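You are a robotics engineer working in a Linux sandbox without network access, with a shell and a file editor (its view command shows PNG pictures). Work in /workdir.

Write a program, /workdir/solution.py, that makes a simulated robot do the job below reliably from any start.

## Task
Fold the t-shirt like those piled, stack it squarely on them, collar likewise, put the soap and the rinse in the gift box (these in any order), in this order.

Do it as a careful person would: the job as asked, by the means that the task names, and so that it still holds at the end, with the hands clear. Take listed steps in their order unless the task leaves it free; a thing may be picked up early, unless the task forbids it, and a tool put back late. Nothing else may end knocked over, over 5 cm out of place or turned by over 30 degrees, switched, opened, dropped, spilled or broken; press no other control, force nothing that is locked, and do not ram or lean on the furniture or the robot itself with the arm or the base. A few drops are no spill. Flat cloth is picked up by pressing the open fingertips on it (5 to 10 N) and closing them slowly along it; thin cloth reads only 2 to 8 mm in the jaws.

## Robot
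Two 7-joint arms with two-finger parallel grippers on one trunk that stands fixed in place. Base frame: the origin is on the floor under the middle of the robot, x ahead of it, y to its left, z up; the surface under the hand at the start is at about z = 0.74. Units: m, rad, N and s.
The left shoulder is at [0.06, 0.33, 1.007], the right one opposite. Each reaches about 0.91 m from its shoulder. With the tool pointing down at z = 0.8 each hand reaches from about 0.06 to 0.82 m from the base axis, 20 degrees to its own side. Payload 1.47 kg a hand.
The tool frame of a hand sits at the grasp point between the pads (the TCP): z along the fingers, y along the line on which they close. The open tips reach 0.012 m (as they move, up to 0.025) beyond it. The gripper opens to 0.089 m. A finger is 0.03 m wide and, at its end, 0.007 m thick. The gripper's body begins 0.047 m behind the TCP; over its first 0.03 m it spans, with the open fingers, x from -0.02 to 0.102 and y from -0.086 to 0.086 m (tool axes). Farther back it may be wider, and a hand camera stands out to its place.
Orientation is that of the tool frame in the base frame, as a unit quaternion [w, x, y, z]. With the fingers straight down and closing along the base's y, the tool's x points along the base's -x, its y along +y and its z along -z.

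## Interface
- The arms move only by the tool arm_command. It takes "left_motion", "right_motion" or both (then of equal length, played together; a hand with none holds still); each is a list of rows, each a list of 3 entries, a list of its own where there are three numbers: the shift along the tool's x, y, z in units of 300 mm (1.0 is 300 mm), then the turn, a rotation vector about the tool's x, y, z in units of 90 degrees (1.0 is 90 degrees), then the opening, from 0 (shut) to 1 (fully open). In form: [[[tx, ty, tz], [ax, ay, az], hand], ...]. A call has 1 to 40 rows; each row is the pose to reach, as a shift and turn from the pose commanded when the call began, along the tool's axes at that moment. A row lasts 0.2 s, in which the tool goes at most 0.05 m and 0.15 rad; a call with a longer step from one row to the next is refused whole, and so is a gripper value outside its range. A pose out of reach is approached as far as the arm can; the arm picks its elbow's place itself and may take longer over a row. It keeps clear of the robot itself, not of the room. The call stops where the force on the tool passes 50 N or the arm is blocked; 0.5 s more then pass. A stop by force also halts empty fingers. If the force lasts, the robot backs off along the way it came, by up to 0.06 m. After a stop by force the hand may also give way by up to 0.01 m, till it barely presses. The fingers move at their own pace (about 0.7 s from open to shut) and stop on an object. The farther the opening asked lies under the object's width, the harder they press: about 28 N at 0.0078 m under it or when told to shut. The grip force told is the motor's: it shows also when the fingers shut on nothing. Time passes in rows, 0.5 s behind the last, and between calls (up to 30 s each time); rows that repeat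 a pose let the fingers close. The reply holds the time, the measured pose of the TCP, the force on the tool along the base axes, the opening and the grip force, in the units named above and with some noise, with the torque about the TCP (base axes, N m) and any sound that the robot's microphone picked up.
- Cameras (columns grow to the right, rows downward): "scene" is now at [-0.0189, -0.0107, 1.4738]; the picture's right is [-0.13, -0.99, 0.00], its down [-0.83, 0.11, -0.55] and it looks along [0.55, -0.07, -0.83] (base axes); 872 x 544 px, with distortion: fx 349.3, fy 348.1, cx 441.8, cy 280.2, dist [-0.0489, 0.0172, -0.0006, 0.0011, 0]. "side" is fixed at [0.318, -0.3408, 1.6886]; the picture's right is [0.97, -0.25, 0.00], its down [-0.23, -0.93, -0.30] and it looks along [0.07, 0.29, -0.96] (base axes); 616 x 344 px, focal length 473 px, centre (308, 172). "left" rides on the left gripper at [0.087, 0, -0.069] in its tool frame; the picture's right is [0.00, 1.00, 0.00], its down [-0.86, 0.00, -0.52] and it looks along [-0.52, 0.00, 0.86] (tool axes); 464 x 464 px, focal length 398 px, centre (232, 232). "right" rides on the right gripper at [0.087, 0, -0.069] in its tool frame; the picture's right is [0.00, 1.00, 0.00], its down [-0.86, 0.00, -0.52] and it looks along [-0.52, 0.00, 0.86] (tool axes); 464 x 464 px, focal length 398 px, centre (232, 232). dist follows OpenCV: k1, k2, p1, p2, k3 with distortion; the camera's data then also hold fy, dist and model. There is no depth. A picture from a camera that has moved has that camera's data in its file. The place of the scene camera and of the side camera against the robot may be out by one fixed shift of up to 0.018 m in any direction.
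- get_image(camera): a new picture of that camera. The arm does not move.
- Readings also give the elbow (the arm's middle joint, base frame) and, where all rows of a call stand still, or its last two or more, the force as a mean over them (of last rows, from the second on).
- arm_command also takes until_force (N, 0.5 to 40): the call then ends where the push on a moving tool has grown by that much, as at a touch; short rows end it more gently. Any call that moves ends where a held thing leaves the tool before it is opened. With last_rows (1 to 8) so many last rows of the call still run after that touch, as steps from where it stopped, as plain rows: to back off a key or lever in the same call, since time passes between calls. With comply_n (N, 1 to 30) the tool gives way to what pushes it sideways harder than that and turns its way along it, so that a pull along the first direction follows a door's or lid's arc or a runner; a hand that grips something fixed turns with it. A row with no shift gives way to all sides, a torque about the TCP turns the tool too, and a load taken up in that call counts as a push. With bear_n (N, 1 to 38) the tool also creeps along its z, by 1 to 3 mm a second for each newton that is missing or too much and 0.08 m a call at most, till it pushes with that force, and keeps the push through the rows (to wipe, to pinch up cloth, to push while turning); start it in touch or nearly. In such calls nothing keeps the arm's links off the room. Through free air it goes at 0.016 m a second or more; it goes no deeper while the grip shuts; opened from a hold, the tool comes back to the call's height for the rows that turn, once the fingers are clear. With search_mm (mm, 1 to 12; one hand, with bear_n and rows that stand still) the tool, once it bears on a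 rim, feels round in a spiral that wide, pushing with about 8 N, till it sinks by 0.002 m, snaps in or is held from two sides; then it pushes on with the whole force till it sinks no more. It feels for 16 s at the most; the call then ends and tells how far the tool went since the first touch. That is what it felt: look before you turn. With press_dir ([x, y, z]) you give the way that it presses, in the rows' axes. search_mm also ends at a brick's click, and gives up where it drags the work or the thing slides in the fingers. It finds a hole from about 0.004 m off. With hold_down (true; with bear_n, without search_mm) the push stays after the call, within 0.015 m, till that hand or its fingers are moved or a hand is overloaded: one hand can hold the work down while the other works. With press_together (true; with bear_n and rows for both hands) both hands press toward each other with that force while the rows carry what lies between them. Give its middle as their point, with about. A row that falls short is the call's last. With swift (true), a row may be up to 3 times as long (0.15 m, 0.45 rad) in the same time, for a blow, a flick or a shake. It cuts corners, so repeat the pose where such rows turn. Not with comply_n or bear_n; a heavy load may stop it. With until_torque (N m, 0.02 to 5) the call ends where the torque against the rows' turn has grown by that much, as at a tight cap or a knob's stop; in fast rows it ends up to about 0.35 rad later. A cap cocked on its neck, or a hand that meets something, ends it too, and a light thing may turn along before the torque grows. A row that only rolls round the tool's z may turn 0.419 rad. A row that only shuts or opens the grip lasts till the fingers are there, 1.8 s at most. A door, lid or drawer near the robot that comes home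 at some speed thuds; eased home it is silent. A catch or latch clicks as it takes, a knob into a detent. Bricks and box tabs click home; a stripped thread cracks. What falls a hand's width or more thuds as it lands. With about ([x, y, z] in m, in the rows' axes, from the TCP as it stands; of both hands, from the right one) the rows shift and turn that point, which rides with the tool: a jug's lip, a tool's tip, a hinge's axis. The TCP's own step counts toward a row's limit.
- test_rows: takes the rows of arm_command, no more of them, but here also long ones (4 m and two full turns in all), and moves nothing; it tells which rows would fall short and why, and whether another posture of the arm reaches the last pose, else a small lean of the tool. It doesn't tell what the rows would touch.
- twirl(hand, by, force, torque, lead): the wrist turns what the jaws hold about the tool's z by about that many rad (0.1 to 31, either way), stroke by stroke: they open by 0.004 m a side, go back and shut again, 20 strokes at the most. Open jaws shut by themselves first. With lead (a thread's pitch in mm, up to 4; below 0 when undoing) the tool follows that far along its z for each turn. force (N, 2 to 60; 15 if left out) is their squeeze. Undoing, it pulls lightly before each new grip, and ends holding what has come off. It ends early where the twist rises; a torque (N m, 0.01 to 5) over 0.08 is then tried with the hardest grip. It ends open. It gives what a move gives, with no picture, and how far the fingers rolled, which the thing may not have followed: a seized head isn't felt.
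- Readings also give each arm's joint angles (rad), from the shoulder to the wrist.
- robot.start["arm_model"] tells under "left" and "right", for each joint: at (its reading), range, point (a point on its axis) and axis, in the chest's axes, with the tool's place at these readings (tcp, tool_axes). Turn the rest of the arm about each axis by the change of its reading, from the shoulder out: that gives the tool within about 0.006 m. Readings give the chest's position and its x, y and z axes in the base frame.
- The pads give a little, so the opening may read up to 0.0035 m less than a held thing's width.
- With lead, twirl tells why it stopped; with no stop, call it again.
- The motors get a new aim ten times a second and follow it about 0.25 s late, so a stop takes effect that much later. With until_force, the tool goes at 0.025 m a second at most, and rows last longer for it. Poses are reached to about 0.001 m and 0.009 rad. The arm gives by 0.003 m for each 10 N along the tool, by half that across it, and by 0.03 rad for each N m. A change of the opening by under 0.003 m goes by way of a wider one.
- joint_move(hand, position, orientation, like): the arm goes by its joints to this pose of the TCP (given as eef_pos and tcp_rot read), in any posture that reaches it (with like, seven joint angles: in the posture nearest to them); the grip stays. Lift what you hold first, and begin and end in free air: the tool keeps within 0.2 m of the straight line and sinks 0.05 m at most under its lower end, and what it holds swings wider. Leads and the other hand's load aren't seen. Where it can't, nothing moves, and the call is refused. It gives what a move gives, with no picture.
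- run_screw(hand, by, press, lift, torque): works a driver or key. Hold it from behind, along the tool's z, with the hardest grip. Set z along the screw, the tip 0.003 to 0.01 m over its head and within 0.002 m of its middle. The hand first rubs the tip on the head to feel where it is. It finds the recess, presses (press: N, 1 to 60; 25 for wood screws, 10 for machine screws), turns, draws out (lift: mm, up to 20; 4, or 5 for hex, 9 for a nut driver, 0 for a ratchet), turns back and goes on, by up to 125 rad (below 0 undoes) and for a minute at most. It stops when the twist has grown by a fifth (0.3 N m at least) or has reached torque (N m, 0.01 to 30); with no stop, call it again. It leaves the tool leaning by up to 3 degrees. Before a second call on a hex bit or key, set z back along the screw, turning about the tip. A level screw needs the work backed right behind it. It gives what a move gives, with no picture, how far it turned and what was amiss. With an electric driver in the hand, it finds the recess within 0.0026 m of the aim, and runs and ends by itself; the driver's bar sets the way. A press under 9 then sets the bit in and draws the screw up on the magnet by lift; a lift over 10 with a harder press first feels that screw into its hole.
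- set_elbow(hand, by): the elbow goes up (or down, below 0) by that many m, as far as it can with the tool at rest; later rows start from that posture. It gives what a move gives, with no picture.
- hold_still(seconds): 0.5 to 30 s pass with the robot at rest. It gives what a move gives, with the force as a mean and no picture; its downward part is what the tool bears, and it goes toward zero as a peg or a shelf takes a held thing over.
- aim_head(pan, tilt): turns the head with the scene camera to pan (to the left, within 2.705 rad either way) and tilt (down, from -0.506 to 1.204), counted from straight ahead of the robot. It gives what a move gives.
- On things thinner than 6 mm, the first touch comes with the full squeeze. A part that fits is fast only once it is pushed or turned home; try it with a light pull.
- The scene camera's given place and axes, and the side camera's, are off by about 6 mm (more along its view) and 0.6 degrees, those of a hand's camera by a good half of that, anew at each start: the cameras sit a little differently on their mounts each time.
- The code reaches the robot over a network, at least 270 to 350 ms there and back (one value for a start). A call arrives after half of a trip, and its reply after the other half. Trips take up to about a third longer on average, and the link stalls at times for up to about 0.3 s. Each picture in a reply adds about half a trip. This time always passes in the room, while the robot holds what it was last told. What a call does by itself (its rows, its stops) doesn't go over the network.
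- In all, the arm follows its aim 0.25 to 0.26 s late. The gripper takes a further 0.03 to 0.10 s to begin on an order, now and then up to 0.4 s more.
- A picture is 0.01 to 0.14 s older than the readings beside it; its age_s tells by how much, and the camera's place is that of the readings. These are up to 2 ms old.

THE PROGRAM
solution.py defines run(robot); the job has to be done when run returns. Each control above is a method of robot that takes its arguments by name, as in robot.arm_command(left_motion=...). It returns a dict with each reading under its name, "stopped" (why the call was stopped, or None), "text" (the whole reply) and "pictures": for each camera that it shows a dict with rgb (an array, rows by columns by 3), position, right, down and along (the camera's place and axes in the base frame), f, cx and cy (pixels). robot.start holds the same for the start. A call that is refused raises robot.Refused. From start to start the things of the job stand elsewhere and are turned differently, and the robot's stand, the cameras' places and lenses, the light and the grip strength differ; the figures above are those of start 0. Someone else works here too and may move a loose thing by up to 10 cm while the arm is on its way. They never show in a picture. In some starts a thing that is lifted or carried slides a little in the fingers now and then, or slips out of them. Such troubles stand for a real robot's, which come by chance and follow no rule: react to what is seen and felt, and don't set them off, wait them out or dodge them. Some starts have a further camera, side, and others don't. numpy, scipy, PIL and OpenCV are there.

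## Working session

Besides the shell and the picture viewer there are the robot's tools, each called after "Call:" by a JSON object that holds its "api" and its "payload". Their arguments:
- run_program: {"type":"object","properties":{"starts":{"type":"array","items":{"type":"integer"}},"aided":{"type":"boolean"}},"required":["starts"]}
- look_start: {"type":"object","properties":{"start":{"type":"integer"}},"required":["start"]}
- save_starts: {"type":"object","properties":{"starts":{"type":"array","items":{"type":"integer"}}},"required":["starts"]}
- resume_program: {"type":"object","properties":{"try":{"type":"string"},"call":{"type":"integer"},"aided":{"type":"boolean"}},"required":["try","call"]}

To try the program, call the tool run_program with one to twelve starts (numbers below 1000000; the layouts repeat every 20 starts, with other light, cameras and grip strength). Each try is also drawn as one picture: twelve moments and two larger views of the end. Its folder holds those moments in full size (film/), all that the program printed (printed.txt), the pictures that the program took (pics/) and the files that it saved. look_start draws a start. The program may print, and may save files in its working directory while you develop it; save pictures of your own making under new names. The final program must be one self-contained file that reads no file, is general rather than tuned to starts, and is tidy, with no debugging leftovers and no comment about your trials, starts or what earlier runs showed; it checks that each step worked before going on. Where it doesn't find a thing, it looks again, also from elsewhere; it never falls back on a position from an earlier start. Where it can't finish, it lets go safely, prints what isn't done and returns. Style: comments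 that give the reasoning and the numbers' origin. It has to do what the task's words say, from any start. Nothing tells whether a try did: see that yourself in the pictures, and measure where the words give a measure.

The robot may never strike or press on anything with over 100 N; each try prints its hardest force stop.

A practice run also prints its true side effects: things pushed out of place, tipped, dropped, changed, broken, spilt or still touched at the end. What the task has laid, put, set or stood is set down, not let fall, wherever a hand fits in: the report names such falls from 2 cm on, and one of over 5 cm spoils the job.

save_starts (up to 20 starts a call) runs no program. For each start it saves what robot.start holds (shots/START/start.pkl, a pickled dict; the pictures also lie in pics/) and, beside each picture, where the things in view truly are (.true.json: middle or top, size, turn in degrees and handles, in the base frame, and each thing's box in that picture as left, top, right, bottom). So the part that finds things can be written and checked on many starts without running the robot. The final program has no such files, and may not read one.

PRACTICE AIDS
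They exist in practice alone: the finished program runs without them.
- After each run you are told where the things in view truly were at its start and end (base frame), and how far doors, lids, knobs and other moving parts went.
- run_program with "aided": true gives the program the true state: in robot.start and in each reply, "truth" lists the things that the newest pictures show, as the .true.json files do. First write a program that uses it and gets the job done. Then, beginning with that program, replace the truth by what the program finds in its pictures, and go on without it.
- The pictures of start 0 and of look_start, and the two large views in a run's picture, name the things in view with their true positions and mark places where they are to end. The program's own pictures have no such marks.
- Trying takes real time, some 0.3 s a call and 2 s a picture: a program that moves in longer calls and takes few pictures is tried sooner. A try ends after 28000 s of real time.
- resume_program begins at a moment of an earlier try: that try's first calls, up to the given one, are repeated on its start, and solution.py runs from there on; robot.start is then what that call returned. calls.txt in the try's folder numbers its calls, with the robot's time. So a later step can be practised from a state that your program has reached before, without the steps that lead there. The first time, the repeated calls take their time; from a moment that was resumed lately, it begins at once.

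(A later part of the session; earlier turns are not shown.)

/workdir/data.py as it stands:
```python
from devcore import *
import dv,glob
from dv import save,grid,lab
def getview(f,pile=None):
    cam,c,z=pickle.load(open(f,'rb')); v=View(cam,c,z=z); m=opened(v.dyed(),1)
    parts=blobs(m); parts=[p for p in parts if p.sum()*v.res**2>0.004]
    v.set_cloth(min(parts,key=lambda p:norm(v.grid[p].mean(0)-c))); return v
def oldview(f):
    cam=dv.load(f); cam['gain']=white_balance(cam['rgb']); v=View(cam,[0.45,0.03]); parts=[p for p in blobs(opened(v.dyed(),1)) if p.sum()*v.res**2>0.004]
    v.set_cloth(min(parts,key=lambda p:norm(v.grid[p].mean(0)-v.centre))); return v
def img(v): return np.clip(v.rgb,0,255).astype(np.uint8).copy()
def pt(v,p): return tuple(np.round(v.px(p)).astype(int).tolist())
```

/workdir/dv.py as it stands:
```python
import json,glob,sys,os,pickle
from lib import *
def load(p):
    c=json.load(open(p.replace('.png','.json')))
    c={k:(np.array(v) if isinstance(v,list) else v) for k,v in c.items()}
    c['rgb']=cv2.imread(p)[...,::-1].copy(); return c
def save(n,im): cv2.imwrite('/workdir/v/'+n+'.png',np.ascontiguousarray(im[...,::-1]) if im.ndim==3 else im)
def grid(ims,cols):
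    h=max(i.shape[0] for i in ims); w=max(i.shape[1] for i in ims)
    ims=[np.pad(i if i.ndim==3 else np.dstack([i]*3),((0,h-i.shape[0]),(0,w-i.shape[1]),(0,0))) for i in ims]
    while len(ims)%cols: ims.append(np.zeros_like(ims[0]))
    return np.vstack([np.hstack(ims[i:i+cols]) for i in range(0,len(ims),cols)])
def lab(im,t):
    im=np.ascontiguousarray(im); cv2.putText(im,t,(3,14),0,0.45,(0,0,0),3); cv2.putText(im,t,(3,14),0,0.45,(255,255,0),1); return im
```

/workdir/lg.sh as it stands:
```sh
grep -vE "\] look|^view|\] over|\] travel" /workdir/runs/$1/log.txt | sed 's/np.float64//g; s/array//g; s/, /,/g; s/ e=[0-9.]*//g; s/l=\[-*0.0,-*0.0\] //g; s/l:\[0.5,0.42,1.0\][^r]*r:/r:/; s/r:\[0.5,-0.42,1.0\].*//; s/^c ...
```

View /workdir/v/a.png

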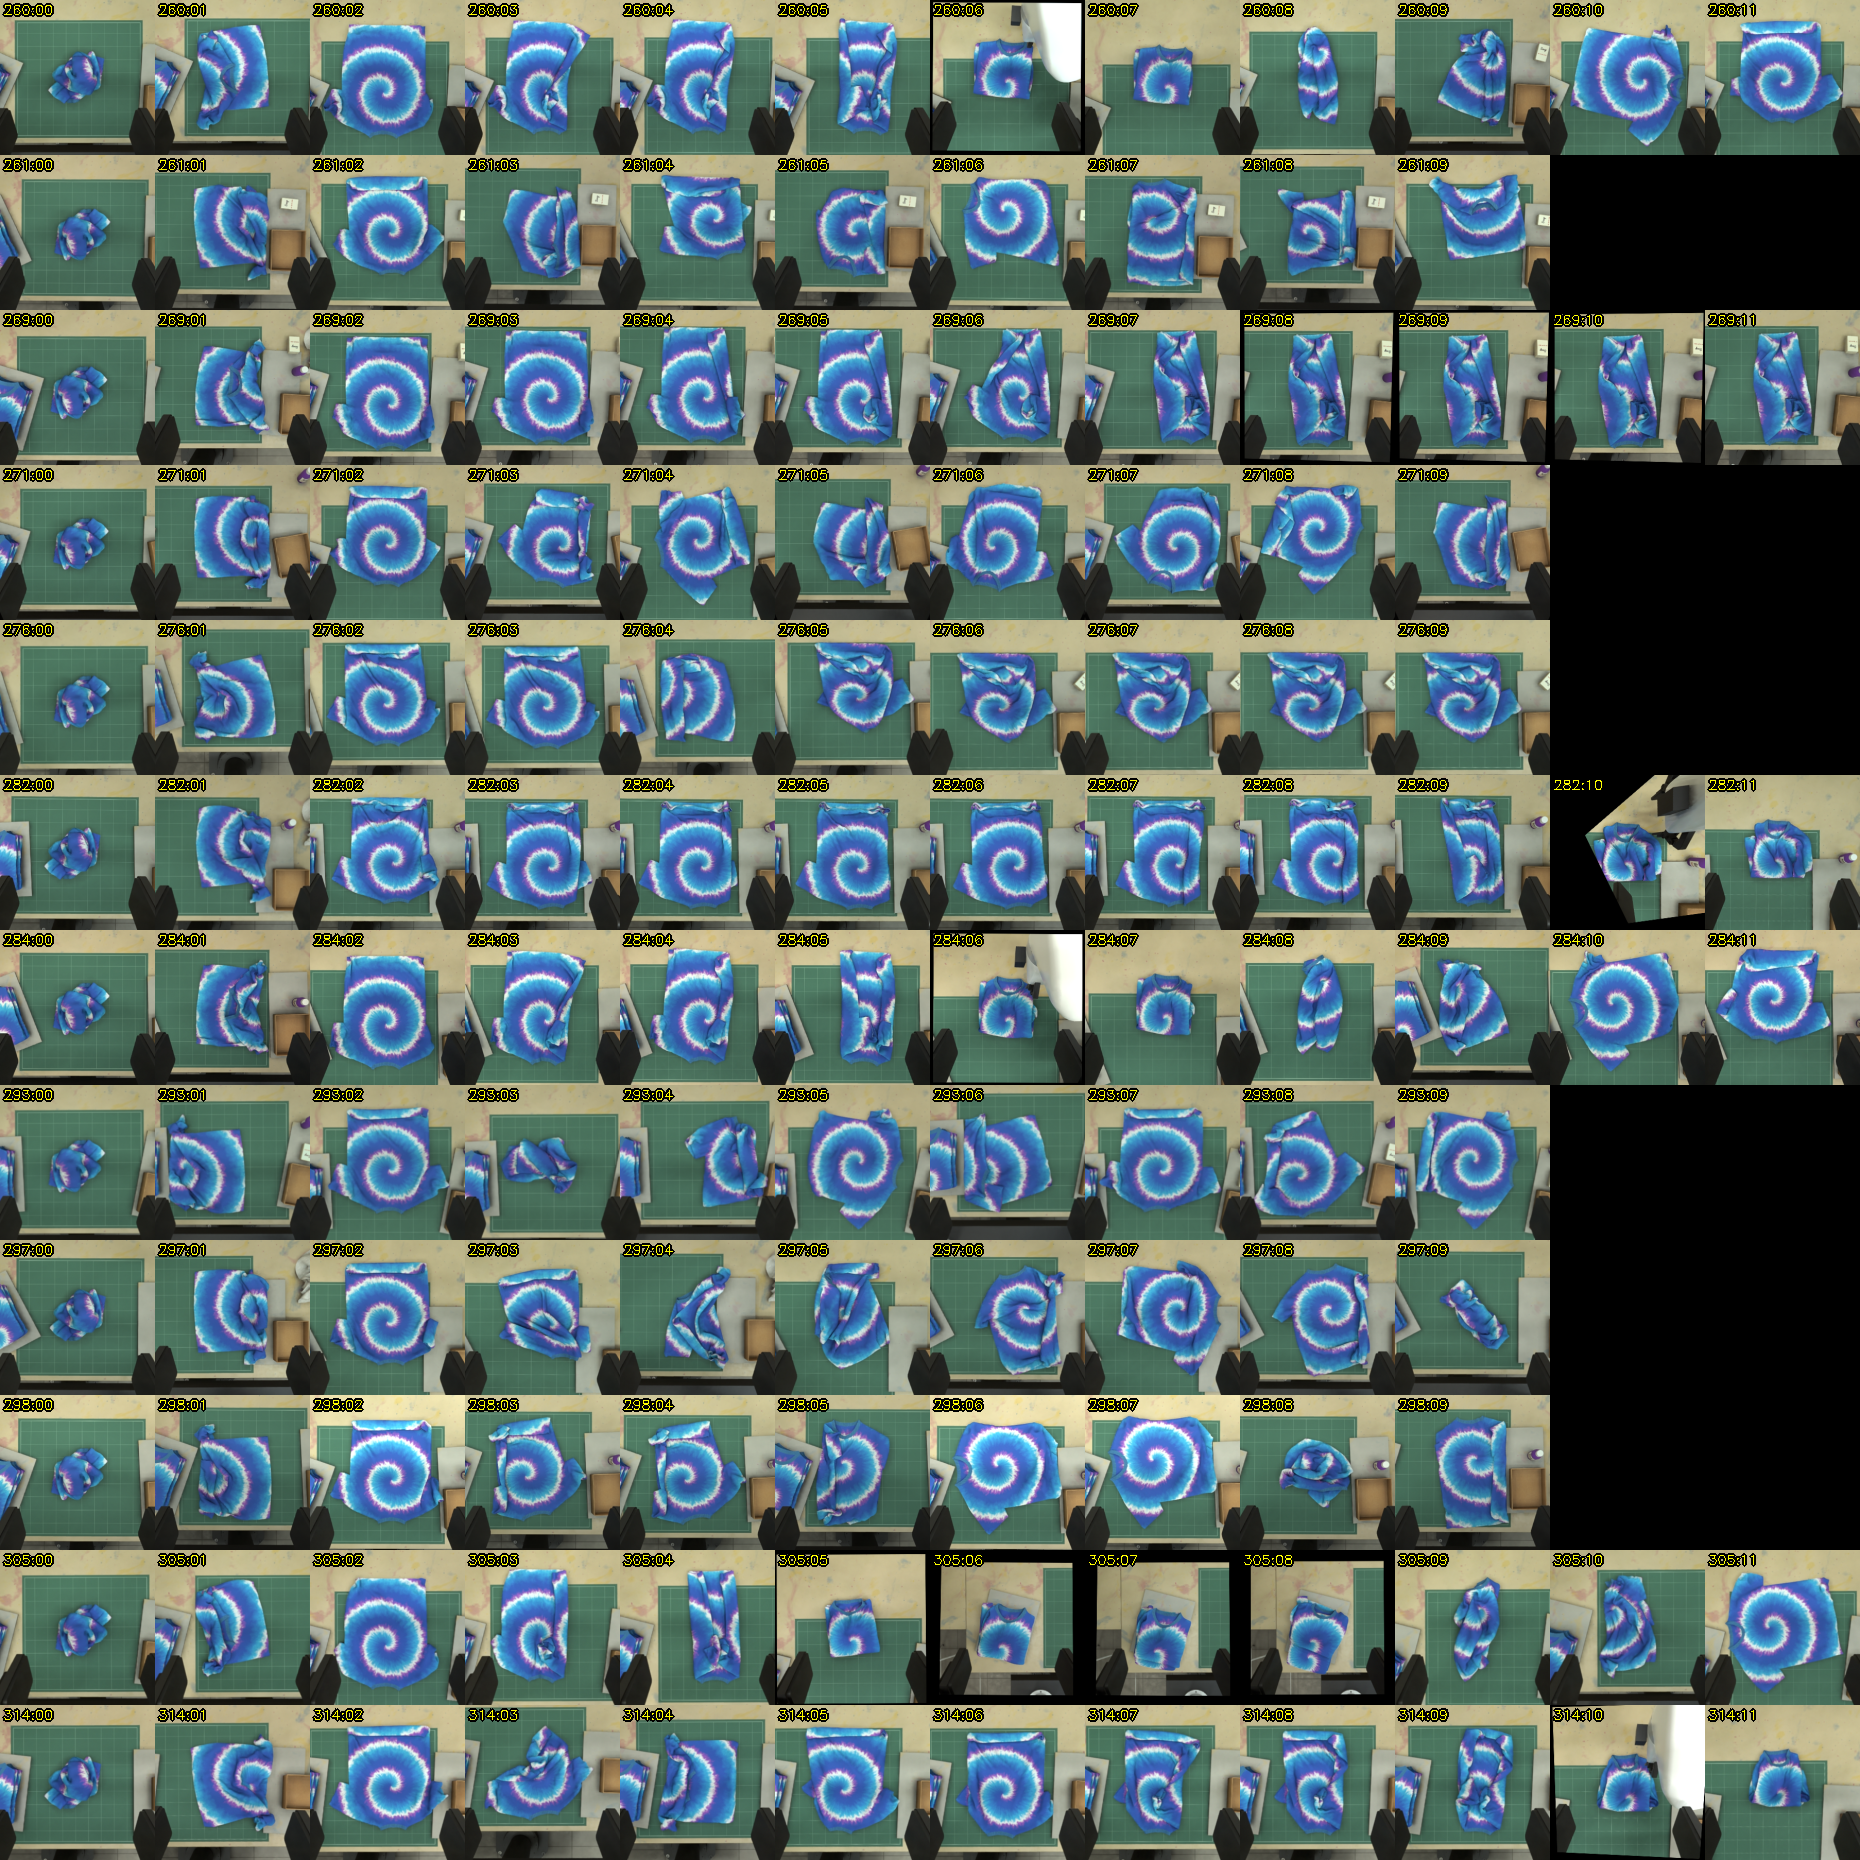

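```bash
cd /workdir; for s in 260 269 284 305 261 271 276 282 293 297 298 314; do echo "== $s"; sh lg.sh 011_start$s 230 | awk '/^hem \[/{n++} n==1' | grep -E "^hem \[|pinch|lift|stretch|lay  |lay STOP|^fit" | head -6; done; python - <<'E'
from data import *
ims=[]
for s in (260,261,271,293,297,314,282,284):
    v=getview(f'runs/011_start{s}/view02.pkl') if 0 else None
    im=cv2.imread(f'runs/011_start{s}/view02.png')[20:200,50:310,::-1]
    ims.append(lab(cv2.resize(im,None,fx=1.8,fy=1.8,interpolation=cv2.INTER_CUBIC),str(s)))
save('a',grid(ims,4))
E
```

```text
== 260
hem [(([ 0.34,-0.06]),([0.997,0.072]),([-0.072, 0.997])),(([ 0.648,-0.024]),([-0.989,-0.15 ]),([-0.15 , 0.989]))] Pose([0.456,0.01],180.0,1,misfit 0.000)
[t=140.0] pinch  l:[0.617,-0.017,0.743] y=1.72 l=[-0.01,0.0] g=0.0034 F=[-3.8,0.0,5.7] r:[0.364,-0.045,0.743] y=1.65 l=[0.01,0.0] g=0.0036 F=[2.9,1.0,5.1]
[t=144.5] lift  l:[0.198,0.135,1.21] y=3.14 g=0.0034 F=[-0.1,-2.4,-0.5] r:[0.198,-0.115,1.21] y=3.14 g=0.0036 F=[1.2,2.9,-0.9]
[t=145.9] stretch STOP SHORT l:[0.196,0.141,1.205] y=3.14 l=[0.0,-0.01] g=0.0034 F=[0.3,-3.5,-0.1] r:[0.198,-0.117,1.209] y=3.14 l=[-0.01,-0.0] g=0.0036 F=[-0.4,3.3,0.0]
[t=150.6] lay  l:[0.718,0.135,0.75] y=3.14 g=0.0034 F=[0.6,-2.4,0.2] r:[0.718,-0.115,0.75] y=3.14 g=0.0036 F=[-0.8,2.5,0.7]
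fit Pose([0.4773,0.025],178.2,1,misfit 0.054) 0.142528
== 269
hem [(([ 0.693,-0.109]),([-0.984, 0.176]),([-0.176,-0.984])),(([ 0.393,-0.079]),([ 0.999,-0.05 ]),([-0.05 ,-0.999]))] Pose([0.482,-0.1635],180.0,1,misfit 0.000)
[t=137.6] pinch  l:[0.422,-0.093,0.743] y=4.66 l=[0.01,-0.06] g=0.0049 F=[4.0,-0.2,6.3] r:[0.667,-0.113,0.744] y=4.54 l=[0.01,0.06] g=0.0044 F=[-2.5,0.1,6.1]
[t=142.4] lift  l:[0.224,-0.039,1.21] y=3.14 g=0.0045 F=[-0.2,-3.8,-1.2] r:[0.224,-0.289,1.21] y=3.14 g=0.0036 F=[0.0,4.6,0.2]
[t=143.8] stretch STOP SHORT l:[0.222,-0.035,1.209] y=3.13 l=[-0.01,-0.01] g=0.0045 F=[0.7,-5.8,-0.3] r:[0.225,-0.289,1.207] y=3.15 l=[-0.0,0.01] g=0.0036 F=[-0.6,5.4,-0.9]
[t=148.3] lay  l:[0.744,-0.041,0.75] y=3.14 l=[0.27,-0.14] g=0.0045 F=[0.4,-6.0,0.7] r:[0.744,-0.286,0.75] y=3.14 g=0.0036 F=[0.1,5.5,0.4]
fit Pose([0.4963,-0.1666],181.4,1,misfit 0.060) 0.140756
== 284
hem [(([0.62 ,0.024]),([-0.99 , 0.144]),([-0.144,-0.99 ])),(([0.32,0.05]),([ 0.998,-0.064]),([-0.064,-0.998]))] Pose([0.456,-0.0357],180.0,1,misfit 0.000)
[t=140.7] pinch  l:[0.348,0.037,0.743] y=4.65 l=[0.0,-0.01] g=0.0045 F=[2.4,-0.4,7.0] r:[0.596,0.02,0.743] y=4.58 l=[-0.01,0.0] g=0.0047 F=[-3.0,-0.4,6.7]
[t=145.0] lift  l:[0.448,0.089,1.21] y=3.14 g=0.0045 F=[-0.8,-2.1,-0.7] r:[0.448,-0.161,1.21] y=3.14 g=0.0047 F=[-0.2,2.2,-1.2]
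[t=146.6] stretch STOP SHORT l:[0.446,0.093,1.206] y=3.14 g=0.0045 F=[0.3,-3.0,-0.3] r:[0.446,-0.166,1.205] y=3.14 g=0.0032 F=[-0.2,2.7,-1.0]
[t=150.3] lay  l:[0.718,0.09,0.75] y=3.14 g=0.0045 F=[0.0,-2.6,0.1] r:[0.718,-0.161,0.75] y=3.14 g=0.0032 F=[-0.5,2.6,0.2]
fit Pose([0.473,-0.0292],180.9,1,misfit 0.058) 0.140612
== 305
hem [(([0.367,0.015]),([0.985,0.174]),([-0.174, 0.985])),(([0.655,0.083]),([-0.959,-0.282]),([-0.282, 0.959]))] Pose([0.456,0.0989],180.0,1,misfit 0.000)
[t=173.2] pinch  l:[0.628,0.087,0.743] y=1.85 g=0.0042 F=[-1.6,-1.4,6.4] r:[0.392,0.032,0.743] y=1.74 g=0.0039 F=[1.5,0.1,6.8]
[t=177.6] lift  l:[0.198,0.221,1.21] y=3.14 g=0.0039 F=[0.3,-2.8,-1.0] r:[0.198,-0.023,1.21] y=3.14 g=0.0039 F=[1.1,2.3,-0.4]
[t=179.0] stretch STOP SHORT l:[0.199,0.223,1.209] y=3.14 l=[-0.0,-0.01] g=0.0043 F=[-0.9,-3.9,-1.4] r:[0.195,-0.025,1.208] y=3.15 l=[-0.0,0.01] g=0.0039 F=[0.4,4.9,-1.0]
[t=183.7] lay  l:[0.718,0.219,0.75] y=3.14 g=0.0043 F=[0.1,-3.8,-0.2] r:[0.718,-0.021,0.75] y=3.14 l=[0.14,0.06] g=0.0039 F=[-0.8,3.9,0.9]
fit Pose([0.4665,0.1057],179.5,1,misfit 0.073) 0.137552
== 261
hem [(([0.358,0.085]),([0.992,0.129]),([ 0.129,-0.992])),(([0.66 ,0.109]),([-0.996,-0.085]),([ 0.085,-0.996]))] Pose([0.456,0.0481],180.0,1,misfit 0.000)
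[t=136.4] pinch  l:[0.637,0.092,0.743] y=1.65 l=[0.01,-0.06] g=0.0040 F=[-1.9,0.0,5.6] r:[0.386,0.076,0.743] y=1.70 l=[-0.01,0.06] g=0.0037 F=[3.1,-0.4,6.7]
[t=140.9] lift  l:[0.198,0.173,1.21] y=3.14 g=0.0036 F=[-0.9,-1.7,-0.6] r:[0.198,-0.077,1.21] y=3.14 g=0.0037 F=[-0.4,1.4,0.2]
[t=142.3] stretch STOP SHORT l:[0.197,0.177,1.205] y=3.14 g=0.0041 F=[-0.5,-3.8,-0.5] r:[0.2,-0.079,1.208] y=3.15 l=[-0.01,-0.01] g=0.0037 F=[0.1,4.2,0.1]
[t=146.8] lay  l:[0.718,0.172,0.75] y=3.14 g=0.0041 F=[0.0,-3.4,0.7] r:[0.718,-0.076,0.75] y=3.14 g=0.0037 F=[-0.6,1.9,0.8]
fit Pose([0.5392,0.0403],183.3,1,misfit 0.223) 0.121296
== 271
hem [(([0.327,0.105]),([0.997,0.071]),([ 0.071,-0.997])),(([0.629,0.111]),([-1.   ,-0.018]),([ 0.018,-1.   ]))] Pose([0.456,0.0514],180.0,1,misfit 0.000)
[t=160.8] pinch  l:[0.603,0.098,0.743] y=1.59 l=[-0.01,-0.06] g=0.0040 F=[-3.1,-1.1,5.6] r:[0.354,0.098,0.743] y=1.64 l=[-0.01,0.07] g=0.0042 F=[1.9,-0.2,5.4]
[t=165.0] lift  l:[0.198,0.176,1.21] y=3.14 g=0.0035 F=[0.4,-2.2,-1.2] r:[0.198,-0.074,1.21] y=3.14 g=0.0042 F=[0.0,2.0,-0.6]
[t=166.4] stretch STOP SHORT l:[0.193,0.18,1.205] y=3.14 l=[0.01,-0.01] g=0.0041 F=[-1.1,-3.1,0.5] r:[0.196,-0.077,1.207] y=3.14 g=0.0042 F=[0.3,4.5,-0.3]
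[t=170.8] lay  l:[0.718,0.176,0.75] y=3.14 g=0.0041 F=[-0.2,-3.7,1.5] r:[0.718,-0.073,0.75] y=3.14 g=0.0042 F=[-0.4,3.4,-0.7]
fit Pose([0.5316,0.0544],179.9,1,misfit 0.207) 0.121724
== 276
hem [(([ 0.722,-0.093]),([-0.961,-0.275]),([-0.275, 0.961])),(([ 0.416,-0.153]),([0.991,0.131]),([-0.131, 0.991]))] Pose([0.526,-0.0392],180.0,1,misfit 0.000)
[t=138.9] pinch  l:[0.443,-0.142,0.745] y=4.85 l=[0.04,-0.24] g=0.0034 F=[1.5,1.5,8.5] r:[0.696,-0.087,0.744] y=4.99 l=[-0.03,0.12] g=0.0026 F=[-1.7,-0.1,6.0]
[t=143.7] lift  l:[0.268,0.086,1.21] y=3.14 g=0.0033 F=[0.2,-0.4,-0.1] r:[0.268,-0.164,1.21] y=3.14 g=0.0026 F=[0.3,0.0,-1.2]
[t=145.4] stretch STOP SHORT l:[0.268,0.096,1.205] y=3.14 l=[-0.01,0.0] g=0.0033 F=[-0.3,-1.9,-0.1] r:[0.268,-0.172,1.208] y=3.14 l=[-0.01,0.0] g=0.0026 F=[1.0,3.3,-2.2]
[t=149.9] lay  l:[0.788,0.091,0.75] y=3.14 l=[0.29,-0.09] g=0.0033 F=[0.0,-1.6,-1.1] r:[0.788,-0.17,0.75] y=3.14 l=[0.28,-0.09] g=0.0026 F=[0.4,2.9,-0.4]
fit Pose([0.5819,-0.0277],182.0,1,misfit 0.247) 0.126056
== 282
hem [(([ 0.431,-0.109]),([0.998,0.069]),([ 0.069,-0.998])),(([ 0.733,-0.101]),([-1.   , 0.007]),([-0.007,-1.   ]))] Pose([0.492,-0.1502],180.0,1,misfit 0.000)
[t=154.5] pinch  l:[0.708,-0.108,0.747] y=1.59 l=[0.01,-0.47] g=0.0017 F=[1.5,0.8,5.8] r:[0.459,-0.12,0.743] y=1.64 l=[0.01,0.0] g=0.0037 F=[1.2,-0.2,5.0]
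[t=159.8] lift  l:[0.484,-0.025,1.21] y=3.14 l=[0.3,-0.05] g=0.0017 F=[-0.8,0.7,0.4] r:[0.484,-0.275,1.21] y=3.14 g=0.0037 F=[0.4,0.2,0.0]
[t=161.7] stretch STOP l:[0.488,-0.011,1.207] y=3.14 l=[0.29,-0.06] g=0.0017 F=[0.2,-1.8,-0.6] r:[0.485,-0.29,1.207] y=3.15 g=0.0037 F=[0.8,2.5,0.1]
[t=165.5] lay  l:[0.754,-0.015,0.75] y=3.14 l=[0.27,-0.13] g=0.0017 F=[-0.3,-3.2,-0.4] r:[0.754,-0.286,0.75] y=3.14 g=0.0037 F=[-0.2,1.4,0.3]
fit Pose([0.5366,-0.1704],186.1,1,misfit 0.177) 0.128772
== 293
hem [(([ 0.564,-0.049]),([-0.995,-0.103]),([-0.103, 0.995])),(([ 0.252,-0.063]),([1.   ,0.021]),([-0.021, 1.   ]))] Pose([0.456,0.0112],180.0,1,misfit 0.000)
[t=105.4] pinch  l:[0.278,-0.051,0.743] y=4.74 l=[0.01,-0.0] g=0.0044 F=[1.8,0.2,6.0] r:[0.535,-0.039,0.743] y=4.82 l=[-0.01,-0.0] g=0.0044 F=[-2.0,0.3,6.1]
[t=110.0] lift  l:[0.448,0.136,1.21] y=3.14 g=0.0041 F=[0.2,-0.4,-0.5] r:[0.448,-0.114,1.21] y=3.14 g=0.0035 F=[-0.4,1.8,-0.8]
[t=111.7] stretch STOP SHORT l:[0.448,0.14,1.208] y=3.14 l=[-0.01,0.01] g=0.0041 F=[0.2,-2.4,-0.2] r:[0.447,-0.119,1.207] y=3.14 g=0.0035 F=[0.2,3.5,-0.1]
[t=115.3] lay  l:[0.718,0.137,0.75] y=3.14 g=0.0041 F=[-1.1,-1.5,0.9] r:[0.718,-0.114,0.75] y=3.14 g=0.0035 F=[0.0,2.8,1.7]
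fit Pose([0.51,0.0051],181.1,1,misfit 0.154) 0.135844
== 297
hem [(([ 0.303,-0.068]),([0.996,0.088]),([ 0.088,-0.996])),(([ 0.613,-0.056]),([-1.   ,-0.019]),([ 0.019,-1.   ]))] Pose([0.456,-0.1175],180.0,1,misfit 0.000)
[t=189.6] pinch  l:[0.588,-0.068,0.743] y=1.59 g=0.0043 F=[-1.3,0.5,7.7] r:[0.33,-0.078,0.743] y=1.66 g=0.0035 F=[0.9,0.5,3.9]
[t=194.0] lift  l:[0.448,0.007,1.21] y=3.14 l=[0.05,-0.14] g=0.0040 F=[0.4,-1.1,-0.8] r:[0.448,-0.243,1.21] y=3.14 g=0.0035 F=[0.1,1.0,0.0]
[t=195.6] stretch STOP SHORT l:[0.447,0.014,1.206] y=3.14 l=[0.06,-0.14] g=0.0040 F=[-0.7,-2.8,-0.1] r:[0.45,-0.25,1.209] y=3.14 l=[-0.01,-0.0] g=0.0035 F=[-0.8,2.4,0.2]
[t=199.5] lay  l:[0.718,0.01,0.75] y=3.14 l=[0.09,-0.12] g=0.0040 F=[-0.9,-1.3,1.5] r:[0.718,-0.245,0.75] y=3.14 g=0.0035 F=[-1.3,1.7,1.2]
fit Pose([0.5208,-0.1181],180.9,1,misfit 0.179) 0.129404
== 298
hem [(([ 0.604,-0.082]),([-0.998,-0.07 ]),([-0.07 , 0.998])),(([ 0.29,-0.09]),([1.   ,0.018]),([-0.018, 1.   ]))] Pose([0.456,-0.0132],180.0,1,misfit 0.000)
[t=137.2] pinch  l:[0.315,-0.077,0.743] y=4.73 g=0.0034 F=[2.6,0.7,6.9] r:[0.58,-0.067,0.744] y=4.78 l=[-0.0,0.07] g=0.0039 F=[-2.7,-0.9,6.8]
[t=141.7] lift  l:[0.448,0.112,1.21] y=3.14 g=0.0034 F=[0.4,-0.7,-0.5] r:[0.448,-0.138,1.21] y=3.14 g=0.0034 F=[-0.7,0.1,-0.9]
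[t=143.4] stretch STOP SHORT l:[0.448,0.12,1.207] y=3.15 l=[-0.0,0.01] g=0.0034 F=[-0.2,-2.2,-0.3] r:[0.449,-0.149,1.207] y=3.15 l=[-0.01,-0.0] g=0.0034 F=[-0.4,2.7,-0.9]
[t=147.2] lay  l:[0.718,0.117,0.75] y=3.14 g=0.0034 F=[-0.9,-0.9,0.5] r:[0.718,-0.144,0.75] y=3.14 g=0.0034 F=[-0.4,2.0,0.1]
fit Pose([0.5072,-0.0283],180.1,1,misfit 0.170) 0.13008799999999998
== 314
hem [(([ 0.38 ,-0.084]),([0.967,0.255]),([ 0.255,-0.967])),(([ 0.684,-0.028]),([-0.983,-0.185]),([ 0.185,-0.983]))] Pose([0.49,-0.1388],180.0,1,misfit 0.000)
[t=194.5] pinch  l:[0.659,-0.044,0.742] y=1.75 l=[0.01,-0.06] g=0.0034 F=[-2.9,0.7,7.3] r:[0.412,-0.087,0.743] y=1.83 l=[0.01,0.0] g=0.0048 F=[3.0,0.0,6.6]
[t=198.8] lift  l:[0.232,-0.014,1.21] y=3.14 g=0.0032 F=[0.3,-1.7,0.5] r:[0.232,-0.264,1.21] y=3.14 g=0.0042 F=[-0.3,1.4,-0.9]
[t=200.3] stretch STOP SHORT l:[0.231,-0.012,1.203] y=3.13 l=[0.01,-0.0] g=0.0032 F=[-0.2,-4.5,0.5] r:[0.233,-0.27,1.207] y=3.14 l=[-0.01,0.01] g=0.0042 F=[0.1,3.2,-0.2]
[t=204.7] lay  l:[0.752,-0.013,0.75] y=3.14 l=[0.17,-0.25] g=0.0032 F=[-0.1,-3.2,0.2] r:[0.752,-0.264,0.75] y=3.14 g=0.0042 F=[0.8,3.8,1.6]
fit Pose([0.5566,-0.1524],182.5,1,misfit 0.152) 0.134152
```

View /workdir/v/a.png

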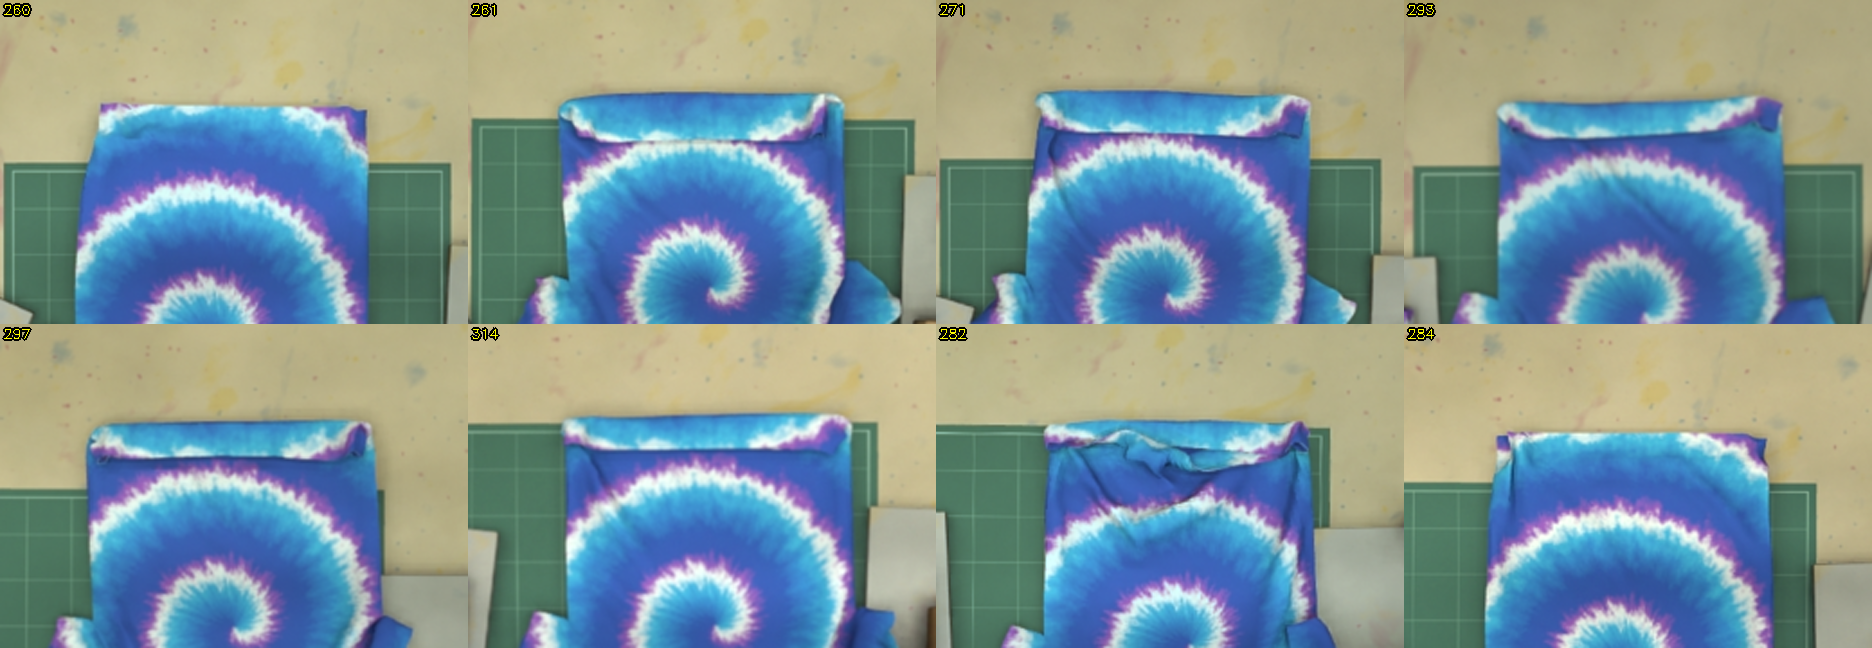

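```bash
cd /workdir; echo == 297; grep -nE "STOP|SHORT|c=-|   >" runs/011_start297/log.txt | grep -vE "stretch|touch|feel|pinch|until|push on" | cut -c1-330 | head -30; echo == 260; sed 's/np.float64//g; s/array//g; s/, /,/g' runs/011_start260/log.txt | awk '/fold plan 0.55/{f=1} f' | head -22 | cut -c1-260; echo == 284; grep -E "^packet" runs/011_start{284,282,314,269}/log.txt | cut -c1-200; echo == 305;  sh lg.sh 011_start305 230 | awk '/^packet/{f=1} f' | head -32
```

```text
== 297
27:   > stopped in row 25 (right hand): the force on the tool changed by as much as was asked; the commanded pose now lies on the row's line, as far along as the tool got
35:   > stopped in row 14 (right hand): the force on the tool changed by as much as was asked; the commanded pose now lies on the row's line, as far along as the tool got
40:   > stopped in row 16 (right hand): the force on the tool changed by as much as was asked; the commanded pose now lies on the row's line, as far along as the tool got
52:c=0.53[  119s t=110.6] box STOP SHORT l:[0.5, 0.42, 1.0] y=3.14 l=[0.0, 0.0] g=0.0890 F=[-1.1, -0.1, -0.5] e=0.01 r:[0.349, -0.352, 0.763] y=3.14 l=[-0.12, -0.0] g=0.0029 F=[-0.3, -0.6, 0.8] e=0.12
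53:   > stopped in row 11 (right hand): the force on the tool changed by as much as was asked; the commanded pose now lies on the row's line, as far along as the tool got
91:   > stopped in row 1 (right hand): the force on the tool changed by as much as was asked; the commanded pose now lies on the row's line, as far along as the tool got
106:c=0.08[  572s t=229.3] lift STOP SHORT l:[0.451, 0.092, 0.819] y=2.12 l=[0.0, 0.0] g=0.0028 F=[0.6, -0.3, -1.6] e=0.02 r:[0.367, -0.178, 0.819] y=3.26 l=[0.01, 0.0] g=0.0043 F=[0.7, 0.5, -0.3] e=0.05
107:   > stops so far: 1, the hardest at 50 N
108:   > stopped in row 4 (right hand): the force on the tool passed its limit at 50 N (the readings are from after the stop); the commanded pose is now the measured one
110:   > stops so far: 1, the hardest at 50 N
112:   > stops so far: 1, the hardest at 50 N
114:   > stops so far: 1, the hardest at 50 N
116:   > stops so far: 1, the hardest at 50 N
123:   > stops so far: 1, the hardest at 50 N
125:   > stops so far: 1, the hardest at 50 N
127:   > stops so far: 1, the hardest at 50 N
129:   > stops so far: 1, the hardest at 50 N
131:   > stops so far: 1, the hardest at 50 N
133:   > stops so far: 1, the hardest at 50 N
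135:   > stops so far: 1, the hardest at 50 N
137:   > stops so far: 1, the hardest at 50 N
139:   > stops so far: 1, the hardest at 50 N
141:   > stops so far: 1, the hardest at 50 N
143:   > stops so far: 1, the hardest at 50 N
145:   > stops so far: 1, the hardest at 50 N
147:   > stops so far: 1, the hardest at 50 N
154:   > stops so far: 1, the hardest at 50 N
156:   > stops so far: 1, the hardest at 50 N
158:   > stops so far: 1, the hardest at 50 N
160:   > stops so far: 1, the hardest at 50 N
== 260
fold plan 0.55 ('right','left') [([ 0.3  ,-0.018]),([0.325,0.116])] [([ 0.74 ,-0.047]),([0.735,0.09 ])]
c=0.34[  700s t=240.8] travel  l:[0.5,0.42,1.0] y=3.14 l=[0.0,0.0] g=0.0889 F=[1.2,-0.3,-0.6] e=0.01 r:[0.5,-0.42,1.0] y=3.14 l=[0.0,0.0] g=0.0887 F=[0.0,0.0,0.2] e=0.01
c=0.04[  702s t=244.2] travel  l:[0.339,0.116,0.856] y=4.65 l=[0.09,-0.07] g=0.0396 F=[0.1,1.0,0.3] e=0.05 r:[0.314,-0.019,0.856] y=1.51 l=[0.1,-0.01] g=0.0396 F=[-0.7,0.0,-0.1] e=0.04
c=0.04[  704s t=245.5] down  l:[0.339,0.116,0.796] y=4.65 l=[0.09,-0.07] g=0.0396 F=[0.0,-0.8,0.3] e=0.03 r:[0.314,-0.019,0.796] y=1.51 l=[0.1,-0.01] g=0.0396 F=[0.1,0.0,-0.4] e=0.00
c=0.04[  710s t=248.1] touch  l:[0.339,0.116,0.755] y=4.65 l=[0.09,-0.07] g=0.0396 F=[0.9,0.3,0.6] e=0.01 r:[0.314,-0.019,0.755] y=1.51 l=[0.1,-0.01] g=0.0396 F=[-0.4,0.3,-0.7] e=0.04
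c=0.03[  725s t=250.5] pinch  SHORT l:[0.34,0.111,0.744] y=4.65 l=[0.1,-0.06] g=0.0027 F=[-0.6,0.9,9.0] e=0.00 r:[0.315,-0.015,0.743] y=1.50 l=[0.1,-0.01] g=0.0026 F=[1.2,1.3,6.1] e=0.05
c=0.03[  757s t=254.4] fold  l:[0.719,0.091,0.758] y=4.65 l=[0.1,-0.11] g=0.0027 F=[0.1,-1.0,1.2] e=0.04 r:[0.724,-0.046,0.758] y=1.51 l=[0.15,-0.02] g=0.0026 F=[-0.9,0.2,1.2] e=0.05
c=0.04[  781s t=257.1] sweep  SHORT l:[0.763,0.09,0.783] y=4.65 l=[0.09,-0.12] g=0.0250 F=[0.4,0.4,-0.1] e=0.02 r:[0.762,-0.05,0.778] y=1.51 l=[0.14,-0.02] g=0.0249 F=[0.0,-0.3,0.9] e=0.03
   > right hand out of reach,approached as far as the arm can: row 3 (row 3: the arm is stretched; short by 0.006 m and 0.0 rad)
c=0.05[  783s t=258.5] travel  SHORT l:[0.761,0.088,0.856] y=4.65 l=[0.09,-0.12] g=0.0250 F=[0.3,0.6,0.3] e=0.01 r:[0.76,-0.05,0.827] y=1.51 l=[0.15,-0.01] g=0.0249 F=[-0.8,0.5,-0.9] e=0.03
   > right hand out of reach,approached as far as the arm can: row 2 (row 2: the arm is stretched; short by 0.03 m and 0.0 rad)
c=-0.02[  787s t=261.3] travel  l:[0.578,0.017,1.115] y=3.14 l=[0.54,0.0] g=0.0889 F=[0.2,0.3,0.4] e=0.01 r:[0.76,-0.05,0.827] y=1.51 l=[0.15,-0.01] g=0.0249 F=[0.2,0.3,-0.5] e=0.03
view 6 [0.604 0.017]
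half Pose([0.4747,0.0265],175.8,1,misfit 0.060) 
   u: {-0.24: [-90.0,134.0],-0.18: [-97.0,137.0],-0.12: [-99.0,128.0],-0.06: [-93.0,130.0],0: [-92.0,127.0],0.06: [-92.0,127.0],0.11: [-92.0,127.0]} 
   v: {-0.14: [-253.0,-55.0],-0.07: [-291.0,-51.0],0: [-266.0,-51.0],0.07: [-268.0,-54.0],0.14: [-253.0,-62.0]}
packet Block([0.6403,0.0333],-0.9,[0.228,0.228],0.758) Pose([0.5807,0.0215],-3.8,-1,misfit 0.133) stray 0.007599095430037034
c=0.02[  791s t=265.9] travel  l:[0.5,0.42,1.0] y=3.14 l=[0.0,0.0] g=0.0889 F=[0.0,-0.3,-0.4] e=0.00 r:[0.5,-0.42,1.0] y=3.14 l=[0.0,0.0] g=0.0888 F=[-0.6,0.5,0.8] e=0.00
c=0.31[  796s t=269.8] travel  l:[0.601,0.035,1.195] y=3.14 l=[0.54,0.0] g=0.0889 F=[-0.5,0.7,-0.5] e=0.02 r:[0.5,-0.42,1.0] y=3.14 l=[0.0,0.0] g=0.0888 F=[0.7,0.6,0.0] e=0.00
view 7 [0.628 0.035]
c=0.31[  799s t=273.2] travel  l:[0.5,0.42,1.0] y=3.14 l=[0.0,0.0] g=0.0889 F=[-0.2,0.5,-0.3] e=0.00 r:[0.5,-0.42,1.0] y=3.14 l=[0.0,0.0] g=0.0888 F=[0.8,0.0,0.6] e=0.00
c=0.33[  801s t=275.4] travel  l:[0.636,0.033,0.856] y=3.14 l=[0.0,0.0] g=0.0394 F=[0.3,0.1,-0.7] e=0.03 r:[0.5,-0.42,1.0] y=3.14 l=[0.0,0.0] g=0.0888 F=[0.0,-0.8,-0.5] e=0.00
== 284
runs/011_start284/log.txt:packet Block([0.64, -0.0277],-1.0,[0.239, 0.216],0.758) Pose([0.5811, -0.0206],-4.5,-1,misfit 0.135) stray 0.01048119578830524
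runs/011_start282/log.txt:packet Block([0.7041, -0.1755],1.3,[0.228, 0.248],0.758) Pose([0.6409, -0.1609],-4.1,-1,misfit 0.226) stray 0.01449625435220761
runs/011_start314/log.txt:packet Block([0.7137, -0.1446],-0.0,[0.222, 0.219],0.758) Pose([0.6537, -0.1364],-5.1,-1,misfit 0.136) stray 0.011000000000000024
runs/011_start269/log.txt:packet Block([0.5325, -0.1896],191.1,[0.441, 0.206],0.758) Pose([0.7019, -0.1722],184.5,-1,misfit 0.352) stray 0.004997809414268334
== 305
packet Block([0.6463,0.0835],6.5,[0.219,0.192],0.758) Pose([0.5891,0.0818],5.8,-1,misfit 0.069) stray 0.004655394715318187
pile Block([0.4086,0.4718],-12.9,[0.232,0.199],0.805) [Pose([0.3537,0.4862],345.3,-1,misfit 0.046),Pose([0.3533,0.4868],344.9,-1,misfit 0.046)]
carry plan 4.94 ('left','right') (0.03,0,0)
[t=289.3] down  l:[0.548,0.141,0.795] y=4.83 l=[0.23,-0.28] g=0.0498 F=[-0.3,0.1,-0.6] r:[0.563,0.006,0.795] y=4.83 l=[0.18,0.2] g=0.0501 F=[0.0,-0.1,-0.3]
[t=291.4] touch  l:[0.548,0.141,0.763] y=4.83 l=[0.23,-0.28] g=0.0498 F=[0.1,0.3,-0.1] r:[0.563,0.006,0.763] y=4.83 l=[0.18,0.2] g=0.0501 F=[-0.2,0.3,-0.6]
[t=294.9] pinch  SHORT l:[0.555,0.136,0.752] y=4.83 l=[0.25,-0.27] g=0.0088 F=[0.7,0.9,8.6] r:[0.57,0.008,0.749] y=4.82 l=[0.19,0.21] g=0.0091 F=[1.7,-0.9,5.4]
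[t=300.1] carry  l:[0.56,0.507,1.036] y=4.49 g=0.0077 F=[-2.0,-3.5,0.6] r:[0.529,0.374,1.036] y=4.49 l=[0.44,0.67] g=0.0083 F=[1.2,3.1,-0.9]
[t=303.9] lay  l:[0.342,0.557,0.813] y=4.49 l=[0.02,-0.15] g=0.0084 F=[5.8,-4.3,20.4] r:[0.312,0.424,0.813] y=4.49 l=[0.34,0.3] g=0.0083 F=[3.5,-0.3,8.4]
[t=307.8] sweep  l:[0.299,0.567,0.922] y=4.49 l=[0.02,-0.15] g=0.0249 F=[0.5,0.4,0.8] r:[0.268,0.434,0.922] y=4.49 l=[0.34,0.3] g=0.0244 F=[-0.4,-0.8,-0.6]
stacked Pose([0.3284,0.4965],345.4,-1,misfit 0.103) Block([0.3826,0.4781],346.1,[0.219,0.192],0.823) off [-0.027  0.   ] -0.9729719486242577 stray 0.01524537880864553
carry plan 6.41 ('left','right') (0.03,0,0)
[t=328.6] down  l:[0.31,0.566,0.86] y=4.47 l=[0.17,-0.16] g=0.0506 F=[0.4,-0.2,0.4] r:[0.278,0.434,0.86] y=4.47 l=[0.29,0.36] g=0.0497 F=[-0.3,1.0,0.8]
[t=330.7] touch  l:[0.31,0.566,0.828] y=4.47 l=[0.17,-0.16] g=0.0506 F=[1.0,0.6,0.3] r:[0.278,0.434,0.828] y=4.47 l=[0.29,0.36] g=0.0497 F=[0.5,0.5,-0.5]
[t=333.5] pinch  SHORT l:[0.316,0.57,0.82] y=4.47 l=[0.16,-0.16] g=0.0080 F=[1.7,1.0,11.7] r:[0.285,0.441,0.82] y=4.47 l=[0.3,0.37] g=0.0087 F=[0.2,-0.2,9.0]
[t=337.7] carry  l:[0.56,0.507,1.036] y=4.49 g=0.0070 F=[-0.5,-1.2,0.7] r:[0.529,0.374,1.036] y=4.49 l=[0.44,0.67] g=0.0077 F=[-0.4,0.4,-0.7]
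[t=341.6] lay  l:[0.342,0.557,0.813] y=4.49 l=[0.02,-0.15] g=0.0075 F=[4.2,-3.4,23.1] r:[0.312,0.424,0.813] y=4.49 l=[0.34,0.3] g=0.0077 F=[4.6,-0.4,13.8]
[t=345.9] sweep  l:[0.299,0.567,0.922] y=4.49 l=[0.02,-0.15] g=0.0243 F=[0.3,1.1,-1.1] r:[0.268,0.434,0.922] y=4.49 l=[0.34,0.3] g=0.0245 F=[0.6,0.4,0.6]
stacked Pose([0.304,0.4933],347.2,-1,misfit 0.083) Block([0.3587,0.4767],347.9,[0.219,0.192],0.823) off [-0.05  -0.006] 0.8211796007328431 stray 0.004612547596420699
carry plan 6.45 ('left','right') (0.03,0,0)
[t=364.2] down  l:[0.284,0.562,0.86] y=4.50 l=[0.16,-0.22] g=0.0496 F=[0.0,0.3,0.2] r:[0.255,0.429,0.86] y=4.50 l=[0.28,0.37] g=0.0502 F=[-0.5,-1.0,0.6]
[t=366.3] touch  l:[0.284,0.562,0.828] y=4.50 l=[0.16,-0.22] g=0.0496 F=[0.1,-0.3,-0.2] r:[0.255,0.429,0.828] y=4.50 l=[0.28,0.37] g=0.0502 F=[0.8,0.2,0.5]
[t=369.1] pinch  SHORT l:[0.285,0.559,0.817] y=4.50 l=[0.15,-0.22] g=0.0025 F=[0.4,-0.8,10.2] r:[0.259,0.434,0.815] y=4.50 l=[0.28,0.36] g=0.0048 F=[-0.4,-2.2,7.1]
[t=373.2] carry  l:[0.56,0.507,1.036] y=4.49 g=0.0025 F=[-0.7,-0.6,0.3] r:[0.529,0.374,1.036] y=4.49 l=[0.44,0.67] g=0.0038 F=[0.4,0.5,-0.5]
[t=377.0] lay  l:[0.342,0.557,0.813] y=4.49 l=[0.02,-0.15] g=0.0025 F=[2.0,1.3,5.7] r:[0.312,0.424,0.813] y=4.49 l=[0.34,0.3] g=0.0038 F=[0.7,-1.4,5.7]
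[t=381.3] sweep  l:[0.299,0.567,0.922] y=4.49 l=[0.02,-0.15] g=0.0253 F=[1.1,0.7,-0.5] r:[0.268,0.434,0.922] y=4.49 l=[0.34,0.3] g=0.0253 F=[0.1,-0.1,0.1]
stacked Pose([0.3494,0.4941],332.4,-1,misfit 0.229) Block([0.3981,0.4641],333.1,[0.219,0.192],0.823) off [-0.008 -0.01 ] -13.932975527941016 stray 0.056351340397719885
[t=394.5] down  l:[0.409,0.472,0.859] y=3.14 g=0.0402 F=[-0.1,0.3,0.5] 
[t=396.7] touch  l:[0.409,0.472,0.824] y=3.14 g=0.0402 F=[-0.4,-0.2,2.5] 
[t=400.5] pinch  l:[0.406,0.47,0.819] y=3.14 l=[0.0,-0.01] g=0.0041 F=[-1.2,0.9,6.1] 
[t=404.8] lift  l:[0.306,0.099,1.26] y=3.14 g=0.0041 F=[1.0,-0.4,-0.9] 
[t=406.9] shake  l:[0.306,0.099,1.26] y=3.14 g=0.0041 F=[0.1,-0.4,-1.4] 
[t=410.9] lay  l:[0.646,0.099,0.76] y=3.14 g=0.0041 F=[-0.2,-0.5,2.1] 
```

```bash
cd /workdir; python - <<'E'
from data import *
ims=[]
for s,k in ((260,5),(260,7),(284,5),(284,7),(305,4),(305,5),(305,6),(305,7)):
    im=cv2.imread(f'runs/011_start{s}/view{k:02d}.png')[50:310,50:310,::-1]
    ims.append(lab(cv2.resize(im,None,fx=1.7,fy=1.7,interpolation=cv2.INTER_CUBIC),f'{s}:{k}'))
save('a',grid(ims,4))
E
```

```text
(no output)
```

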